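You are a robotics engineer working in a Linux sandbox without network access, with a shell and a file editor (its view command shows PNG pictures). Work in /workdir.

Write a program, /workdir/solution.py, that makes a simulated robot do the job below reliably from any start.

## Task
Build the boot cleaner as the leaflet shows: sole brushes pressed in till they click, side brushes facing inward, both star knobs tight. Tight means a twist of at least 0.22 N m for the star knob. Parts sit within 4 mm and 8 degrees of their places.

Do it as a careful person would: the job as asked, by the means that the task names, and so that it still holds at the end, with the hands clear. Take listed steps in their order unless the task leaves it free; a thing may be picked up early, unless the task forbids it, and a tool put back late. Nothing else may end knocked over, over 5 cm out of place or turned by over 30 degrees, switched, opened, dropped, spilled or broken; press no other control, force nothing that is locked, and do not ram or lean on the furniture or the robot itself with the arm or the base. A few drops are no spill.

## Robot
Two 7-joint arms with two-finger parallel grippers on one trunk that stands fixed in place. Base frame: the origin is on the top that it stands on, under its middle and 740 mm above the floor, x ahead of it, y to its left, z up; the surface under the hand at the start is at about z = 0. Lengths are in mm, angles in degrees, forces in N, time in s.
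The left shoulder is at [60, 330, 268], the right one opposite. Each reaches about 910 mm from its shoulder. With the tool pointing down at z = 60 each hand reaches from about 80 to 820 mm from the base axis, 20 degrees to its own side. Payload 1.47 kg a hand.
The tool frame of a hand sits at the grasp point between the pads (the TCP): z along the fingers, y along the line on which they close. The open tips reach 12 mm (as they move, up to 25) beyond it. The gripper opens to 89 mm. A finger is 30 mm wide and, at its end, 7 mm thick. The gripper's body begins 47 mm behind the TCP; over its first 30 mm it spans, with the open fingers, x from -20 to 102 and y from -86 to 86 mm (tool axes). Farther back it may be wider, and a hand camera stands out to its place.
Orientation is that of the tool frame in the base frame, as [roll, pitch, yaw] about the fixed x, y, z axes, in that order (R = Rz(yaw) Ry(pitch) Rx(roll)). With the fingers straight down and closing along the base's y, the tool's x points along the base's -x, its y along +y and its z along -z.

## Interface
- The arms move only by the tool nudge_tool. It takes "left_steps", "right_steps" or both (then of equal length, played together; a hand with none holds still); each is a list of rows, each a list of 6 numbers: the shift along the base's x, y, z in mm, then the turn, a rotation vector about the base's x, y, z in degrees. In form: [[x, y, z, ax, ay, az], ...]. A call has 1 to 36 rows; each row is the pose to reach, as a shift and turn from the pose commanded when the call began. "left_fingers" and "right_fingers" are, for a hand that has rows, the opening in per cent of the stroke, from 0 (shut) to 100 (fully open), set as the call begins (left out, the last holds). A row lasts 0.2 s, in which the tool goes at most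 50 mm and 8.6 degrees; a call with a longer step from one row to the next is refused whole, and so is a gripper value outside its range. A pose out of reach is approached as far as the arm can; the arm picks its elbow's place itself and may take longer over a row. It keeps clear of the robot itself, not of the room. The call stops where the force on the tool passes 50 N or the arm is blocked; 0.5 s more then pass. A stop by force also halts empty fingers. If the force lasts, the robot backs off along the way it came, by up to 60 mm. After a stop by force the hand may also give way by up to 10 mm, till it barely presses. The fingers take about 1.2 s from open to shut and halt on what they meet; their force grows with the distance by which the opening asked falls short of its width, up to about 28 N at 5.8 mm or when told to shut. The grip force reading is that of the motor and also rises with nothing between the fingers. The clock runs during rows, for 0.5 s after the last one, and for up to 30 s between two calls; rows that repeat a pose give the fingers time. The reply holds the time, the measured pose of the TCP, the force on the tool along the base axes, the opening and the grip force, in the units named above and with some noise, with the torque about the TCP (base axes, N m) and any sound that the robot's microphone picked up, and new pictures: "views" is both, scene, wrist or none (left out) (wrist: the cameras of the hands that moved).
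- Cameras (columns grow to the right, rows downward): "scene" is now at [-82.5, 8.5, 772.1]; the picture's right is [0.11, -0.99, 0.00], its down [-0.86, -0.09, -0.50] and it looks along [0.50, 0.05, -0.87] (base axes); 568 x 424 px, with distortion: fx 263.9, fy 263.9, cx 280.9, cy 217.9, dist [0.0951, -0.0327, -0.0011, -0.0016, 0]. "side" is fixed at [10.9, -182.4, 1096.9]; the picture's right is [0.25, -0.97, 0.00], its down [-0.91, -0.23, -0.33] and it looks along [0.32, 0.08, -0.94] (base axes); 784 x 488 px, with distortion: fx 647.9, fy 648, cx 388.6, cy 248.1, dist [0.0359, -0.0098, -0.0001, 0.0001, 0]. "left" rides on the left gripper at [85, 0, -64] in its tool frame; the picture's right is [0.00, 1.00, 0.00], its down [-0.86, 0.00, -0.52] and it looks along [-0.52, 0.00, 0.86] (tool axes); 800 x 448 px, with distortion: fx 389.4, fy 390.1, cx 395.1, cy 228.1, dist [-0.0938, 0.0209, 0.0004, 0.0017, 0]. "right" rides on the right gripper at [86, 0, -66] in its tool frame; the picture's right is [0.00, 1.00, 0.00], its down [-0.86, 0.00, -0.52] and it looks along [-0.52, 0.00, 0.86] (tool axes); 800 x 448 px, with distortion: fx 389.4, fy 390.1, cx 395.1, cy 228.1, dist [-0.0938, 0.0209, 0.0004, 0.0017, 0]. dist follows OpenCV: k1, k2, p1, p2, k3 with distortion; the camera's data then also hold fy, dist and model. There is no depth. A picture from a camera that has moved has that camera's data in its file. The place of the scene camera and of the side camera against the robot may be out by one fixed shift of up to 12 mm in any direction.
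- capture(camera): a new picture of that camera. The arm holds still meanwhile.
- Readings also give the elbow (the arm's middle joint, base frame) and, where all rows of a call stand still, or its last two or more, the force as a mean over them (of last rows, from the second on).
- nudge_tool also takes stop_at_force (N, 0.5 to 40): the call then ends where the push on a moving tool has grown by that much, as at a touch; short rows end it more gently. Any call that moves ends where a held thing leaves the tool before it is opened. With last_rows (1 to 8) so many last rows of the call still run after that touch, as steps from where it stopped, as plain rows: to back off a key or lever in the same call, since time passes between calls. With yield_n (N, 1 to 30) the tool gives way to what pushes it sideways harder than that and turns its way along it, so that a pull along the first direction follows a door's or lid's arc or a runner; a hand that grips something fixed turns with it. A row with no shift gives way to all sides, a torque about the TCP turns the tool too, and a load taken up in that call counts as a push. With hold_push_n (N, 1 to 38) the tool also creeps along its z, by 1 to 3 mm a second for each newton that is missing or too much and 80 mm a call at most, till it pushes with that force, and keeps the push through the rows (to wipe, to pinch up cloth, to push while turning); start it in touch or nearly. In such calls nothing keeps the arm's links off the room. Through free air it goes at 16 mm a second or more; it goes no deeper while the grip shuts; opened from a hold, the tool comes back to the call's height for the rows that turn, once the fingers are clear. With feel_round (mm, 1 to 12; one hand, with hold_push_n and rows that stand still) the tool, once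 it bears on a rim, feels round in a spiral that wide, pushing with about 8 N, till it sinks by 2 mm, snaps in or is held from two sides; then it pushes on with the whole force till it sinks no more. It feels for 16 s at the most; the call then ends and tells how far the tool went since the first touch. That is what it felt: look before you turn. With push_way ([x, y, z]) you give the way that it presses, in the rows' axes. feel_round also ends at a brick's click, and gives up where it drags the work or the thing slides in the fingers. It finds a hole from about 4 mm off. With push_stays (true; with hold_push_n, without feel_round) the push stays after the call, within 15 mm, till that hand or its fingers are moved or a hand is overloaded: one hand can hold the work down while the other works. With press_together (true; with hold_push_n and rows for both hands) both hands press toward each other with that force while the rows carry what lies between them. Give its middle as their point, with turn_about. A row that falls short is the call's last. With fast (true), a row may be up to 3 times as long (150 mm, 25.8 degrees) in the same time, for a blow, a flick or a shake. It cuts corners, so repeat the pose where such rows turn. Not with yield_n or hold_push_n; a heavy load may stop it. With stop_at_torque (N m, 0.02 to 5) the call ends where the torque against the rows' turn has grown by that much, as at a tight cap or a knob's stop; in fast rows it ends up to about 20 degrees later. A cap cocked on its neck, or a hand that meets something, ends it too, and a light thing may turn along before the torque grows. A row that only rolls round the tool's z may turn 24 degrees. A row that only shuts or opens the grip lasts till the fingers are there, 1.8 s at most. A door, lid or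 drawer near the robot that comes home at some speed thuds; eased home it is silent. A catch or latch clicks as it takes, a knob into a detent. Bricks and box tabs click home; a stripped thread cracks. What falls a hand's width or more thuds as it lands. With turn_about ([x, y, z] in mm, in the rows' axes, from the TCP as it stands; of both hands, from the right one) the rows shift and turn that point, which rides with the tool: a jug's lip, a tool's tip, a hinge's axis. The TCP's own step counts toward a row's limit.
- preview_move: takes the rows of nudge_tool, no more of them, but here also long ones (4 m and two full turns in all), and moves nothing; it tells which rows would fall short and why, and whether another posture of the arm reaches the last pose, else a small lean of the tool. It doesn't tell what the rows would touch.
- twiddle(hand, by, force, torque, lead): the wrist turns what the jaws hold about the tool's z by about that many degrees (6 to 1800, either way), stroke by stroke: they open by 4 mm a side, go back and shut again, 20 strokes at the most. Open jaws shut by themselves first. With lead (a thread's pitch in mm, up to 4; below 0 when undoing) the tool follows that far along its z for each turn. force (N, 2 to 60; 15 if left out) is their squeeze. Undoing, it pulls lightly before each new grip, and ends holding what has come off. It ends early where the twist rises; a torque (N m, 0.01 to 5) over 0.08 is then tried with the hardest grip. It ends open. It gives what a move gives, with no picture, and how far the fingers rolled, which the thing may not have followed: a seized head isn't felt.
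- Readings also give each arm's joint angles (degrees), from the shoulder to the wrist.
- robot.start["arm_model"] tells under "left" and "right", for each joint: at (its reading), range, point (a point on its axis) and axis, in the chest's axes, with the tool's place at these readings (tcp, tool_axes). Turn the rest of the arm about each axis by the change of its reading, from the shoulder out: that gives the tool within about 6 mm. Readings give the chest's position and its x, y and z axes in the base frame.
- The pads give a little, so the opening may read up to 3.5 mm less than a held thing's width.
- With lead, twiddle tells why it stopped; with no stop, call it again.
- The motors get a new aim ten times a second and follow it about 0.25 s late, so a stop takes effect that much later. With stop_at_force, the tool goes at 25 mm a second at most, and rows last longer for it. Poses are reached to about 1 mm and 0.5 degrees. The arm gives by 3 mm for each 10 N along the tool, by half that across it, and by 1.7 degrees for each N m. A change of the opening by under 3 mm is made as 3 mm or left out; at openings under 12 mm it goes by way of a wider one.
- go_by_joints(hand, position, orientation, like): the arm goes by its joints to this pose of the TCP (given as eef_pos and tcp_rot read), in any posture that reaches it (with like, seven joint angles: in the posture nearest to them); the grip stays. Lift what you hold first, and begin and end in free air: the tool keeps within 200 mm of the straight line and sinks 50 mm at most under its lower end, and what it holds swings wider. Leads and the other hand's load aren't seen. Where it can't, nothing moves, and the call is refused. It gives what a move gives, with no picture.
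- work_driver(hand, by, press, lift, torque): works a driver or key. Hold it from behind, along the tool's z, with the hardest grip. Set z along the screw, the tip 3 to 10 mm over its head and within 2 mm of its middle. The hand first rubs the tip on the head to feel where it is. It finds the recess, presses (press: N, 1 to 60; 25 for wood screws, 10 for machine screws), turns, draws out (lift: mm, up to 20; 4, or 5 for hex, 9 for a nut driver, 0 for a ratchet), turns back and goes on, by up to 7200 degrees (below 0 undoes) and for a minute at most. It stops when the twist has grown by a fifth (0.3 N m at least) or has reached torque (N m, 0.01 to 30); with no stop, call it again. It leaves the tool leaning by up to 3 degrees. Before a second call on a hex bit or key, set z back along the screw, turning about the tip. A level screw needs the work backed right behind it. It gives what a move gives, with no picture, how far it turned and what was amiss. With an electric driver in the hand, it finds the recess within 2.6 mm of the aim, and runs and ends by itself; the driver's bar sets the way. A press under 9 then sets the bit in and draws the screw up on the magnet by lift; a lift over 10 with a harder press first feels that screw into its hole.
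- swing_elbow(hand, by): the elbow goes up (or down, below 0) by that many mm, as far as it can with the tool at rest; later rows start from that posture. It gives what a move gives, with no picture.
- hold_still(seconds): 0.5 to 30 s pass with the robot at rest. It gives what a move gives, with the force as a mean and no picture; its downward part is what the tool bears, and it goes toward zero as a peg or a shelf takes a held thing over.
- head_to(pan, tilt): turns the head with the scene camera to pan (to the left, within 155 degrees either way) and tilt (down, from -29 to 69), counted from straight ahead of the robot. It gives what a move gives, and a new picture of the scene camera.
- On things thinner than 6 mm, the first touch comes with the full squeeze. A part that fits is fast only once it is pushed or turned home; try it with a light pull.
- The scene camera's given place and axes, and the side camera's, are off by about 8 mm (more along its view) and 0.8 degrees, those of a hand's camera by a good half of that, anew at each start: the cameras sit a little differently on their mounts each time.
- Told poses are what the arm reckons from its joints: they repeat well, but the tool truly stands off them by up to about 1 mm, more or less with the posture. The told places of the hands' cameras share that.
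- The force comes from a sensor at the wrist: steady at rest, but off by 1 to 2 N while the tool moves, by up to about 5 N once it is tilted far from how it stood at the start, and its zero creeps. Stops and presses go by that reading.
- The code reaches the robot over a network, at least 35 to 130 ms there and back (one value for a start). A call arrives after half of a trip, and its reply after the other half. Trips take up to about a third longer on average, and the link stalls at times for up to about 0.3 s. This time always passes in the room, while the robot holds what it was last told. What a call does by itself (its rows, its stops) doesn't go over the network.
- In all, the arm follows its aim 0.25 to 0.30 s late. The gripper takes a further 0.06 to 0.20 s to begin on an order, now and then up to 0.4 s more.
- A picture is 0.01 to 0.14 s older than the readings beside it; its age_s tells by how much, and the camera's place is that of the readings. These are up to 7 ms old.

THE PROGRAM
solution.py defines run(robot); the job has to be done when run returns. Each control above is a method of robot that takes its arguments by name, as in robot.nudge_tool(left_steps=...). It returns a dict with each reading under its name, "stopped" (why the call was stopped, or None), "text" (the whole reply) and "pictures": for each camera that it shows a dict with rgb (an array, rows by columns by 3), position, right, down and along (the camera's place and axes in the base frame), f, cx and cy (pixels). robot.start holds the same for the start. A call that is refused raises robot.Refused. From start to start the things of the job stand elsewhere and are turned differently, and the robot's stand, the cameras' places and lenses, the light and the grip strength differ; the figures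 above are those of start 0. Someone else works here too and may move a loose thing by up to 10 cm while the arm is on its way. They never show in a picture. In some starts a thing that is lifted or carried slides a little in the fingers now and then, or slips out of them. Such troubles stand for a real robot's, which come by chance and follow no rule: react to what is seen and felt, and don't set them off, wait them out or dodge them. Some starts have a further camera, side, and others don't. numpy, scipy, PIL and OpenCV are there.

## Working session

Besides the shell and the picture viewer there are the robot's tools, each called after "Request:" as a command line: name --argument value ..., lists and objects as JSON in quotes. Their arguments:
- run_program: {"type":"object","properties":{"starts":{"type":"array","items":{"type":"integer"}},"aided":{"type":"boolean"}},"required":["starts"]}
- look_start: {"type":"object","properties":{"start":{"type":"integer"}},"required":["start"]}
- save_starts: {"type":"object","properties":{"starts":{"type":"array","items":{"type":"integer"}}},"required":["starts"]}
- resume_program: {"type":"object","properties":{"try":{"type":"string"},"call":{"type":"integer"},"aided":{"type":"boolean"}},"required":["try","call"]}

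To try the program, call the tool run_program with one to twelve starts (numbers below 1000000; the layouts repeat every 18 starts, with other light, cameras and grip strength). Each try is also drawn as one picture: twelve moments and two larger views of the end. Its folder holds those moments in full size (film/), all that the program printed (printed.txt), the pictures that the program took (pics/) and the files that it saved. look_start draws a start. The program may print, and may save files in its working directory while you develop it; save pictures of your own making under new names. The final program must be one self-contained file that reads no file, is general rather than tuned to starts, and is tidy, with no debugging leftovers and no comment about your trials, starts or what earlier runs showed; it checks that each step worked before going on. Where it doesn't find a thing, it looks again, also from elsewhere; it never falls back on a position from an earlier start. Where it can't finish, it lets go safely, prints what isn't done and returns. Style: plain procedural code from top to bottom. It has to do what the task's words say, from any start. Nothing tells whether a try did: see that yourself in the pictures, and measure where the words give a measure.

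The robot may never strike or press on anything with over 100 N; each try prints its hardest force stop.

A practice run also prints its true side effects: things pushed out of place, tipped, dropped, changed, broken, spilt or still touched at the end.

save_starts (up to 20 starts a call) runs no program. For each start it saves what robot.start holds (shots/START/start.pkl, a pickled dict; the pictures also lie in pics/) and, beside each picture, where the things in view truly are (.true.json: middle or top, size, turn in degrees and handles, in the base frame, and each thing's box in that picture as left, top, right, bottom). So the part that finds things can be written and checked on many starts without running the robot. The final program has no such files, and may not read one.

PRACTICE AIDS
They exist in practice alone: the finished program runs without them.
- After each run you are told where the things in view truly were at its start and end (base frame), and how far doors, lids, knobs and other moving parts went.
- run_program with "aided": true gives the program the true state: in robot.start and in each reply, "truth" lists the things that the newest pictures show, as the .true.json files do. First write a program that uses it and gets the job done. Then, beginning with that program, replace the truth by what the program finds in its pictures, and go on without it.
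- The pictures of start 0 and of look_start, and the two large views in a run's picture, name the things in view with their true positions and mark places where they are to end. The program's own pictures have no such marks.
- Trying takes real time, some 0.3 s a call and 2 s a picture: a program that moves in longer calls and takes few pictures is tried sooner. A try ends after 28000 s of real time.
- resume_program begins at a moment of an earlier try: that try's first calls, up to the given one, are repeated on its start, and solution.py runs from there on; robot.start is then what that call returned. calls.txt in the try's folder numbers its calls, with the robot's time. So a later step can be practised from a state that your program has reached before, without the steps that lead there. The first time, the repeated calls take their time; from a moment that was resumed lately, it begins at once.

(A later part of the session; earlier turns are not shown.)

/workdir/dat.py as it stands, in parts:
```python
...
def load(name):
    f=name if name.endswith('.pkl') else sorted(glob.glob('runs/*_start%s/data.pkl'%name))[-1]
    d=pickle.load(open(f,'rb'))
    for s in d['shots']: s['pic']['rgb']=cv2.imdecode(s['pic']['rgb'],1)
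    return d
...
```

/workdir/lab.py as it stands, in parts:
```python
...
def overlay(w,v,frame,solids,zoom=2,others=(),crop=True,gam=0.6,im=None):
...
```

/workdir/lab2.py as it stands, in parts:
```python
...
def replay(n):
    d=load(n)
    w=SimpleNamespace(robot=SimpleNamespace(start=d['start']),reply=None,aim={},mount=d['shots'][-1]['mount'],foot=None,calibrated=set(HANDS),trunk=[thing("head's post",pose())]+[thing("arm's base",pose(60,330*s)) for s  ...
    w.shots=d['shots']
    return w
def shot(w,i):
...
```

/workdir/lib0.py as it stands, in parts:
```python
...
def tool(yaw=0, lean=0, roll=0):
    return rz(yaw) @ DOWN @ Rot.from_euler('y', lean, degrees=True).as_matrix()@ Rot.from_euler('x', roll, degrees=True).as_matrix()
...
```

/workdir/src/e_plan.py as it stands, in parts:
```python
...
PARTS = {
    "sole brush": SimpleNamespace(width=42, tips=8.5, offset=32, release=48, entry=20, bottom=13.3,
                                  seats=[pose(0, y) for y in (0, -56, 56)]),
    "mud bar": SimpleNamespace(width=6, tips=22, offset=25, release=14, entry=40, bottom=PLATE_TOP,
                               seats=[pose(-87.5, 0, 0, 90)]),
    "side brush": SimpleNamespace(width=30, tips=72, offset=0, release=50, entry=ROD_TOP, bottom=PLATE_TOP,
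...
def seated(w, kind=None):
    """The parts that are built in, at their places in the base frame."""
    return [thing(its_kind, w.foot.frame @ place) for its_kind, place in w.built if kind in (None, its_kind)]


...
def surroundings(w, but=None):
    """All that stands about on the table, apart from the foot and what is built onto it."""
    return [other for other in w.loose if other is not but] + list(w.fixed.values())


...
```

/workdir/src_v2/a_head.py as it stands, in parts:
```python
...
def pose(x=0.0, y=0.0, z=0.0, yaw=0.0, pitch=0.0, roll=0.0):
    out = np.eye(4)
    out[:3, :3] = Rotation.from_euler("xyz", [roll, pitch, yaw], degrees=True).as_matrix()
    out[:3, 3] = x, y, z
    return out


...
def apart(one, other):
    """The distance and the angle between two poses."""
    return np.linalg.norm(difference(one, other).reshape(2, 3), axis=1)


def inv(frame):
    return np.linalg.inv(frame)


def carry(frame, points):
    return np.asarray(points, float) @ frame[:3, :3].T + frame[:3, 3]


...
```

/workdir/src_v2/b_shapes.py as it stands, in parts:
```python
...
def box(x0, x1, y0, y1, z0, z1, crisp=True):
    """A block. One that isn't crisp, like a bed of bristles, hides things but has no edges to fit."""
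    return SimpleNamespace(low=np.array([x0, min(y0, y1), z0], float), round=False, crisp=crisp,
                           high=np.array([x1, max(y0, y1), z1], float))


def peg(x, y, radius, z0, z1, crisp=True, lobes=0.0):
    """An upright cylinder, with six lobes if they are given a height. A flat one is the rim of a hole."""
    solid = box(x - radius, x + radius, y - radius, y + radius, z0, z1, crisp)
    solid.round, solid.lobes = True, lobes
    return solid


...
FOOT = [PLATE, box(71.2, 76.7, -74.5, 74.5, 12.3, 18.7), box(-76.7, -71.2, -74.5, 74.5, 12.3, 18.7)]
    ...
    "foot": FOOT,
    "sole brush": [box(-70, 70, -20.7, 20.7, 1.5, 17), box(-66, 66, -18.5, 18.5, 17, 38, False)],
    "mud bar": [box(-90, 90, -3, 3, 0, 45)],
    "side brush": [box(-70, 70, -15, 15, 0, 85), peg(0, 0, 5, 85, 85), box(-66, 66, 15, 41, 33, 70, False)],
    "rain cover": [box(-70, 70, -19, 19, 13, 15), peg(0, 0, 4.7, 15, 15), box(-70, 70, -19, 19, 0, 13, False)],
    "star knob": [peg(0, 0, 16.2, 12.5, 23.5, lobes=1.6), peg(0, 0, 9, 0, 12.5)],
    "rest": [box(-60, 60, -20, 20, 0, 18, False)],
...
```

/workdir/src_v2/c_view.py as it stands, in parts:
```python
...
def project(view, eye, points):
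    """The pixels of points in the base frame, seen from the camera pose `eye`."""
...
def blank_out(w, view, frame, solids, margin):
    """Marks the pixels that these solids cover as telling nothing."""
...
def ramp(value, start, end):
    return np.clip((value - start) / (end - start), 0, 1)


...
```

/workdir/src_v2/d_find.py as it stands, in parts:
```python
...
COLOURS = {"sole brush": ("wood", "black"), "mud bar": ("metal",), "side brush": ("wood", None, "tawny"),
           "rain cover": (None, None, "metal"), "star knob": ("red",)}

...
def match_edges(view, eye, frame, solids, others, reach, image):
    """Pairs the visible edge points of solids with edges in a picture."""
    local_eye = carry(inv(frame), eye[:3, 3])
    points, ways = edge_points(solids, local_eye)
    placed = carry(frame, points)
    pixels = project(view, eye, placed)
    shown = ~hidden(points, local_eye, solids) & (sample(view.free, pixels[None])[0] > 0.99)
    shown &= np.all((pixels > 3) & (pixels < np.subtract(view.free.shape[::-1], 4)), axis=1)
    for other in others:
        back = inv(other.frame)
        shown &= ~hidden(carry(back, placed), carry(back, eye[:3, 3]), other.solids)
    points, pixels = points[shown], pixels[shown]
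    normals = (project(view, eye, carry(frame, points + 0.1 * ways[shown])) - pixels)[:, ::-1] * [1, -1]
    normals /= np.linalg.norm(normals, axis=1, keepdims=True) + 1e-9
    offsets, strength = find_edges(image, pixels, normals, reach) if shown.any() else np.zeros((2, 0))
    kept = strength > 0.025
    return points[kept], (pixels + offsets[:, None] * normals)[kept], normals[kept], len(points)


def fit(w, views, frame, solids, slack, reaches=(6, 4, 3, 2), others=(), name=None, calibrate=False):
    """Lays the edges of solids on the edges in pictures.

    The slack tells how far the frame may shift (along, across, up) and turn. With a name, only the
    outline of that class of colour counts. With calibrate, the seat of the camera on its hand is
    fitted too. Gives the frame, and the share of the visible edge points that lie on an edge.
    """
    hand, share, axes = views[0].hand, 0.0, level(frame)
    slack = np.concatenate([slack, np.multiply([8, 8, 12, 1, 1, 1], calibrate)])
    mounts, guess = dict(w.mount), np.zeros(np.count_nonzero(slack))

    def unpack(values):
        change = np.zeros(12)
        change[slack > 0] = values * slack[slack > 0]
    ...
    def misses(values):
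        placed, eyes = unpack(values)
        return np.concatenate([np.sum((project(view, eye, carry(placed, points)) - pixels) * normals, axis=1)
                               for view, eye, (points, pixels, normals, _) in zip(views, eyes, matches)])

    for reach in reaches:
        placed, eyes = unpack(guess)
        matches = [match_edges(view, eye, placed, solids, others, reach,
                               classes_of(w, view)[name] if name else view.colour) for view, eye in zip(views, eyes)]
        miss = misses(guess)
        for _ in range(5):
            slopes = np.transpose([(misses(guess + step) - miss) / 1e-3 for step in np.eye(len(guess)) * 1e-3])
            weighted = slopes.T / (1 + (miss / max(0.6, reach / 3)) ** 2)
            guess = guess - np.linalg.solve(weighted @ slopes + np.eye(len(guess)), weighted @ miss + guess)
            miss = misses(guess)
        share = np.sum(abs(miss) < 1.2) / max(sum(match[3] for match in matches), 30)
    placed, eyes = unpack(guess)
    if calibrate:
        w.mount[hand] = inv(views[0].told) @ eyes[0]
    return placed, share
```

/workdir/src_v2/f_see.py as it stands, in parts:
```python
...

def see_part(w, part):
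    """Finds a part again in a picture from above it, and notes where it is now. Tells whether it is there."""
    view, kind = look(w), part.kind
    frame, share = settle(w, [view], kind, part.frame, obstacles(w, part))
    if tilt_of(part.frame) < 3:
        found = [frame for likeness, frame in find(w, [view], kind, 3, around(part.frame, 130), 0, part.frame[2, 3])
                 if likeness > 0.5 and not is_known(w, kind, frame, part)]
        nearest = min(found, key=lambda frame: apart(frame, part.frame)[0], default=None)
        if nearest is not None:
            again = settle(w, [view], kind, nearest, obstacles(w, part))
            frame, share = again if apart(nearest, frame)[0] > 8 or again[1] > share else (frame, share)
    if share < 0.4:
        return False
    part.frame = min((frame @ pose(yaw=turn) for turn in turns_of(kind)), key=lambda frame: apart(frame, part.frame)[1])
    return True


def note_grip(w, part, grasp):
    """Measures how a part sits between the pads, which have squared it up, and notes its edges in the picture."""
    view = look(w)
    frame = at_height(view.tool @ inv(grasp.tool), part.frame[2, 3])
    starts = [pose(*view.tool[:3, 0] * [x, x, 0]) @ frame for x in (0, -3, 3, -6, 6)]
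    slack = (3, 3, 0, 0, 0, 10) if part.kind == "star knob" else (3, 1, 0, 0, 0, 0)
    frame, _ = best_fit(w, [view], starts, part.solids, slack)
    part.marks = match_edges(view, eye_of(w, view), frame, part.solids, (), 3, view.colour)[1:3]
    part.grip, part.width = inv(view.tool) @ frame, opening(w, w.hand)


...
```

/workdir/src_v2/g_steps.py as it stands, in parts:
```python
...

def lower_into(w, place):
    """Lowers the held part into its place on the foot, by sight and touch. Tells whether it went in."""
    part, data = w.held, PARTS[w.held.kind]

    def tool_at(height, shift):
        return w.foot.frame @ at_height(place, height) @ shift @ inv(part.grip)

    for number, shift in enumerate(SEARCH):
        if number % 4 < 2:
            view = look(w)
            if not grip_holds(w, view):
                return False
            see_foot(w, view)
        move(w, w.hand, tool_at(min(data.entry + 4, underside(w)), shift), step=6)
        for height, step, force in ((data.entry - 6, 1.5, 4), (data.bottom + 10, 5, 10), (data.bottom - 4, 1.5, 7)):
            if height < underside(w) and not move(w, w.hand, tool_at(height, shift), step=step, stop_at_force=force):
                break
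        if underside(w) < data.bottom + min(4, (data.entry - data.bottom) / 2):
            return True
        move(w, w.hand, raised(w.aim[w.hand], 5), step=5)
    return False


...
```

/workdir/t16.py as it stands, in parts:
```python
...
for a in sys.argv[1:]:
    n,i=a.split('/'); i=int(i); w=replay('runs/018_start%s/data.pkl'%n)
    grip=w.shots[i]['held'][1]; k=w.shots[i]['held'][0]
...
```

```bash
cd /workdir; python3 - <<'EOF'
s=open('src/d_find.py').read()
s=s.replace('''    """Pairs the visible edge points of solids with edges in a picture."""''','''    """Pairs the visible edge points of solids with edges in a picture, and tells how clear each edge is."""''')
s=s.replace('''    kept = strength > 0.025
    return points[kept], (pixels + offsets[:, None] * normals)[kept], normals[kept], len(points)
''','''    return SimpleNamespace(points=points, pixels=pixels + offsets[:, None] * normals, normals=normals,
                           clarity=np.sqrt(ramp(strength, 0.02, 0.2)))
''')
s=s.replace('''        return np.concatenate([np.sum((project(view, eye, carry(placed, points)) - pixels) * normals, axis=1)
                               for view, eye, (points, pixels, normals, _) in zip(views, eyes, matches)])
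''','''        return np.concatenate([np.sum((project(view, eye, carry(placed, match.points)) - match.pixels) * match.normals, 1)
                               for view, eye, match in zip(views, eyes, matches)])
''')
s=s.replace('''        miss = misses(guess)
        for _ in range(5):''','''        miss, clarity = misses(guess), np.concatenate([match.clarity for match in matches])
        for _ in range(4):''')
s=s.replace("weighted = slopes.T / (1 +","weighted = slopes.T * clarity / (1 +")
s=s.replace("share = np.sum(abs(miss) < 1.2) / max(sum(match[3] for match in matches), 30)","share = np.sum(clarity[abs(miss) < 1.2]) / max(len(miss), 30)")
s=s.replace("the share of the visible edge points that lie on an edge.","the share of the visible edge points that lie on a clear edge.")
s=s.replace('''"rain cover": (None, None, "metal")''','''"rain cover": ("metal",)''')
open('src/d_find.py','w').write(s)
s=open('src/b_shapes.py').read()
s=s.replace('''peg(0, 0, 4.7, 15, 15), box(-70, 70, -19, 19, 0, 13, False)],''','''peg(0, 0, 4.7, 15, 15), box(-70, 70, 16, 19, 0, 13),
                   box(-70, 70, -19, -16, 0, 13)],''')
open('src/b_shapes.py','w').write(s)
EOF
cat > t15.py <<'EOF'
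from lab2 import *
import sys
R=[]; ims=[]
for n in sys.argv[1:]:
    w=replay('runs/018_start%s/data.pkl'%n); F0=None
    for i,s in enumerate(w.shots):
        if s['tag']=='see_part' and F0 is None: F0=s['foot']
        if s['tag']!='lower_into' or w.shots[i-1]['tag']!='note_grip': continue
        v0=shot(w,i-1); k=s['held'][0]; part=min((p for p in w.loose if p.kind==k),key=lambda p:apart(p.frame,v0.tool)[0])
        g0=s['held'][1].copy(); g0[1,3]=0; g0[0,3]=np.round(g0[0,3]/10)*10 if k not in('sole brush','mud bar') else np.sign(g0[0,3])*PARTS[k].offset
        frame=v0.tool@g0
        sl=(3,3,0,0,0,10) if k=='star knob' else (3,1,0,0,0,0)
        c=[fit(w,[v0],pose(*v0.tool[:3,0]*[x,x,0])@frame,part.solids,sl) for x in (0,-2,2,-4,4,-6,6)]
        fr,sh=max(c,key=itemgetter(1)); alt=max([q[1] for q in c if apart(q[0],fr)[0]>1.3],default=0)
        gN=inv(v0.tool)@fr
        if k=='rain cover': ims.append(overlay(w,v0,fr,part.solids,zoom=2,crop=False)[560:800,560:1040])
        v=shot(w,i)
        ts=[t for t in s['reply']['truth'] if t['name']==k]; ft=[f for kk,f in v.truth if kk=='foot']
        if not ts or not ft: continue
        F=v.tool@w.held.grip; blank_out(w,v,F,w.held.solids,15)
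        G,shf=fit(w,[v],F0,FOOT,(5,5,0,0,0,0),(9,6,4,3,2),seated(w)+surroundings(w))
        neg=max(fit(w,[v],F0@pose(*d),FOOT,(5,5,0,0,0,0),(9,6,4,3,2),seated(w)+surroundings(w))[1] for d in ((25,0),(0,30),(-40,20)))
        gB=w.held.grip; mid=[0,13*(k=='side brush'),max(q.high[2] for q in w.held.solids)/2]
        c=carry(F,mid); t=min(ts,key=lambda t:np.linalg.norm(t['centre']-c))
        if abs(c[2]-t['centre'][2])>1.6: continue
        loc=carry(inv(F0),c); e=carry(G,loc)-carry(ft[0],loc)
        eB=v.tool[:3,:3].T@(e-(c-t['centre']))
        R.append((n,i,s['hand'][0],k[:4],eB[0],eB[0]+gB[0,3]-gN[0,3],eB[1]+gB[1,3],sh,alt,shf,neg))
        print('%s %3d %s %s x: old %5.1f new %5.1f | y: %5.1f | share %.2f alt %.2f | foot %.2f neg %.2f'%R[-1])
cv2.imwrite('/tmp/o%s.png'%sys.argv[1],np.hstack(ims[:4]))
pickle.dump(R,open('/tmp/R%s.pkl'%sys.argv[1],'wb'))
EOF
(python3 t15.py 30 31 32 33 > /tmp/a.txt 2>&1 & python3 t15.py 34 35 36 37 > /tmp/b.txt 2>&1; wait); cat /tmp/a.txt /tmp/b.txt; python3 -c "
import pickle,numpy as np
R=pickle.load(open('/tmp/R30.pkl','rb'))+pickle.load(open('/tmp/R34.pkl','rb'))
for k in ('sole','mud ','side','rain','star'):
    A=np.array([r[4:7] for r in R if r[3]==k]); print(k,len(A),A.mean(0).round(1),np.sqrt((A**2).mean(0)).round(1))"
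```

```text
30  23 l sole x: old   2.4 new   0.4 | y:  -1.3 | share 0.52 alt 0.51 | foot 0.76 neg 0.33
30  30 l sole x: old   0.2 new   0.2 | y:  -0.6 | share 0.88 alt 0.51 | foot 0.74 neg 0.36
30  39 l sole x: old  -1.4 new  -1.4 | y:  -1.3 | share 0.84 alt 0.59 | foot 0.70 neg 0.43
30  44 l mud  x: old   0.2 new   0.2 | y:   1.2 | share 0.85 alt 0.60 | foot 0.77 neg 0.40
30  77 l side x: old   0.9 new   0.9 | y:  -1.0 | share 0.91 alt 0.63 | foot 0.80 neg 0.42
30  82 r side x: old   0.4 new   0.4 | y:   0.7 | share 0.90 alt 0.48 | foot 0.79 neg 0.66
30  87 r rain x: old   1.4 new   1.4 | y:   0.7 | share 0.70 alt 0.55 | foot 0.75 neg 0.65
31  31 l sole x: old   0.6 new   0.6 | y:  -1.3 | share 0.89 alt 0.45 | foot 0.76 neg 0.29
31  41 l sole x: old  -2.2 new  -2.2 | y:  -0.9 | share 0.77 alt 0.48 | foot 0.65 neg 0.35
31  46 l sole x: old   0.1 new   0.1 | y:  -0.5 | share 0.88 alt 0.43 | foot 0.70 neg 0.38
32  26 l sole x: old  -1.1 new  -1.1 | y:   0.6 | share 0.82 alt 0.43 | foot 0.67 neg 0.33
32  31 l sole x: old  -0.5 new  -0.5 | y:   1.0 | share 0.90 alt 0.39 | foot 0.66 neg 0.32
32  36 r sole x: old  -0.8 new  -0.8 | y:   0.2 | share 0.71 alt 0.40 | foot 0.74 neg 0.32
32  41 r mud  x: old   2.5 new   2.5 | y:  -0.2 | share 0.84 alt 0.68 | foot 0.67 neg 0.43
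32  51 r side x: old   2.9 new   2.9 | y:   0.1 | share 0.88 alt 0.54 | foot 0.85 neg 0.42
32  61 l side x: old  -0.5 new  -0.5 | y:  -1.0 | share 0.93 alt 0.52 | foot 0.67 neg 0.43
32  67 r rain x: old  -0.2 new  -0.2 | y:  -0.1 | share 0.68 alt 0.54 | foot 0.90 neg 0.82
32  76 r rain x: old  -4.3 new  -2.5 | y:  -0.1 | share 0.53 alt 0.48 | foot 0.87 neg 0.57
32  96 r rain x: old   1.8 new   2.0 | y:  -0.9 | share 0.66 alt 0.57 | foot 0.91 neg 0.60
32 106 l star x: old  -0.6 new  -0.6 | y:   0.4 | share 0.81 alt 0.35 | foot 0.76 neg 0.91
33  23 l sole x: old  -1.0 new  -1.0 | y:  -1.2 | share 0.81 alt 0.43 | foot 0.66 neg 0.30
33  29 l sole x: old  -1.6 new  -1.6 | y:  -1.1 | share 0.81 alt 0.39 | foot 0.69 neg 0.27
34  23 l sole x: old   0.4 new   0.3 | y:   0.8 | share 0.68 alt 0.52 | foot 0.75 neg 0.34
34  28 l sole x: old   0.2 new   0.2 | y:   0.4 | share 0.83 alt 0.41 | foot 0.68 neg 0.31
34  33 l sole x: old   2.8 new   2.8 | y:   0.9 | share 0.78 alt 0.50 | foot 0.70 neg 0.46
34  37 l sole x: old   0.9 new   0.8 | y:   0.6 | share 0.85 alt 0.47 | foot 0.74 neg 0.41
34  42 l mud  x: old   1.1 new   1.1 | y:  -0.9 | share 0.47 alt 0.37 | foot 0.67 neg 0.37
34  47 r side x: old   0.5 new   0.5 | y:  -0.7 | share 0.88 alt 0.51 | foot 0.84 neg 0.40
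34  52 l side x: old  -2.4 new  -2.4 | y:  -0.9 | share 0.93 alt 0.47 | foot 0.73 neg 0.42
34  65 l rain x: old  -0.8 new  -0.8 | y:  -0.4 | share 0.76 alt 0.48 | foot 0.78 neg 0.60
34  71 r rain x: old   1.9 new   1.8 | y:  -0.4 | share 0.73 alt 0.59 | foot 0.92 neg 0.91
34  77 r star x: old   0.5 new   0.6 | y:   0.1 | share 0.62 alt 0.31 | foot 0.86 neg 0.53
34  85 r star x: old  -0.5 new  -0.5 | y:  -0.4 | share 0.66 alt 0.33 | foot 0.76 neg 0.46
35  23 l sole x: old   3.2 new   0.7 | y:   0.9 | share 0.80 alt 0.62 | foot 0.76 neg 0.33
35  79 l sole x: old  -1.4 new  -1.4 | y:   1.4 | share 0.87 alt 0.52 | foot 0.69 neg 0.33
35  84 l sole x: old  -0.6 new  -0.8 | y:   0.8 | share 0.77 alt 0.39 | foot 0.66 neg 0.30
35 103 r sole x: old  -0.8 new  -0.8 | y:   0.4 | share 0.85 alt 0.51 | foot 0.61 neg 0.38
35 108 r mud  x: old   1.3 new  -0.6 | y:  -0.6 | share 0.67 alt 0.65 | foot 0.68 neg 0.33
35 121 r mud  x: old  -0.6 new  -0.6 | y:  -0.8 | share 0.75 alt 0.68 | foot 0.84 neg 0.46
35 126 r side x: old   1.0 new   0.9 | y:   0.4 | share 0.88 alt 0.47 | foot 0.86 neg 0.43
35 132 l side x: old  -0.0 new  -0.0 | y:  -1.1 | share 0.93 alt 0.56 | foot 0.73 neg 0.48
35 139 l rain x: old  -4.8 new  -1.3 | y:   1.0 | share 0.67 alt 0.55 | foot 0.94 neg 0.67
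36  33 l sole x: old  -1.7 new  -1.7 | y:  -1.6 | share 0.86 alt 0.42 | foot 0.65 neg 0.30
36  38 l sole x: old  -0.3 new  -0.3 | y:  -1.1 | share 0.70 alt 0.41 | foot 0.74 neg 0.31
37  23 l sole x: old  -1.0 new  -1.0 | y:   0.6 | share 0.94 alt 0.41 | foot 0.72 neg 0.33
37  34 r sole x: old   0.3 new   0.3 | y:   0.1 | share 0.90 alt 0.57 | foot 0.66 neg 0.40
37  39 r mud  x: old   0.2 new   0.1 | y:  -1.0 | share 0.76 alt 0.62 | foot 0.69 neg 0.46
37  44 r side x: old   0.2 new   0.2 | y:   0.4 | share 0.90 alt 0.46 | foot 0.75 neg 0.39
37  60 l side x: old  -1.2 new  -1.2 | y:   0.6 | share 0.95 alt 0.51 | foot 0.56 neg 0.40
37  65 l side x: old  -0.2 new  -0.2 | y:   0.2 | share 0.96 alt 0.55 | foot 0.67 neg 0.49
37  91 r rain x: old   1.7 new   1.7 | y:   0.2 | share 0.77 alt 0.54 | foot 0.86 neg 0.78
sole 23 [-0.1 -0.4 -0.1] [1.4 1.1 0.9]
mud  6 [ 0.8  0.5 -0.4] [1.3 1.2 0.9]
side 11 [ 0.2  0.1 -0.2] [1.3 1.3 0.7]
rain 8 [-0.4  0.3  0. ] [2.6 1.6 0.6]
star 3 [-0.2 -0.2 -0. ] [0.5 0.6 0.3]
```

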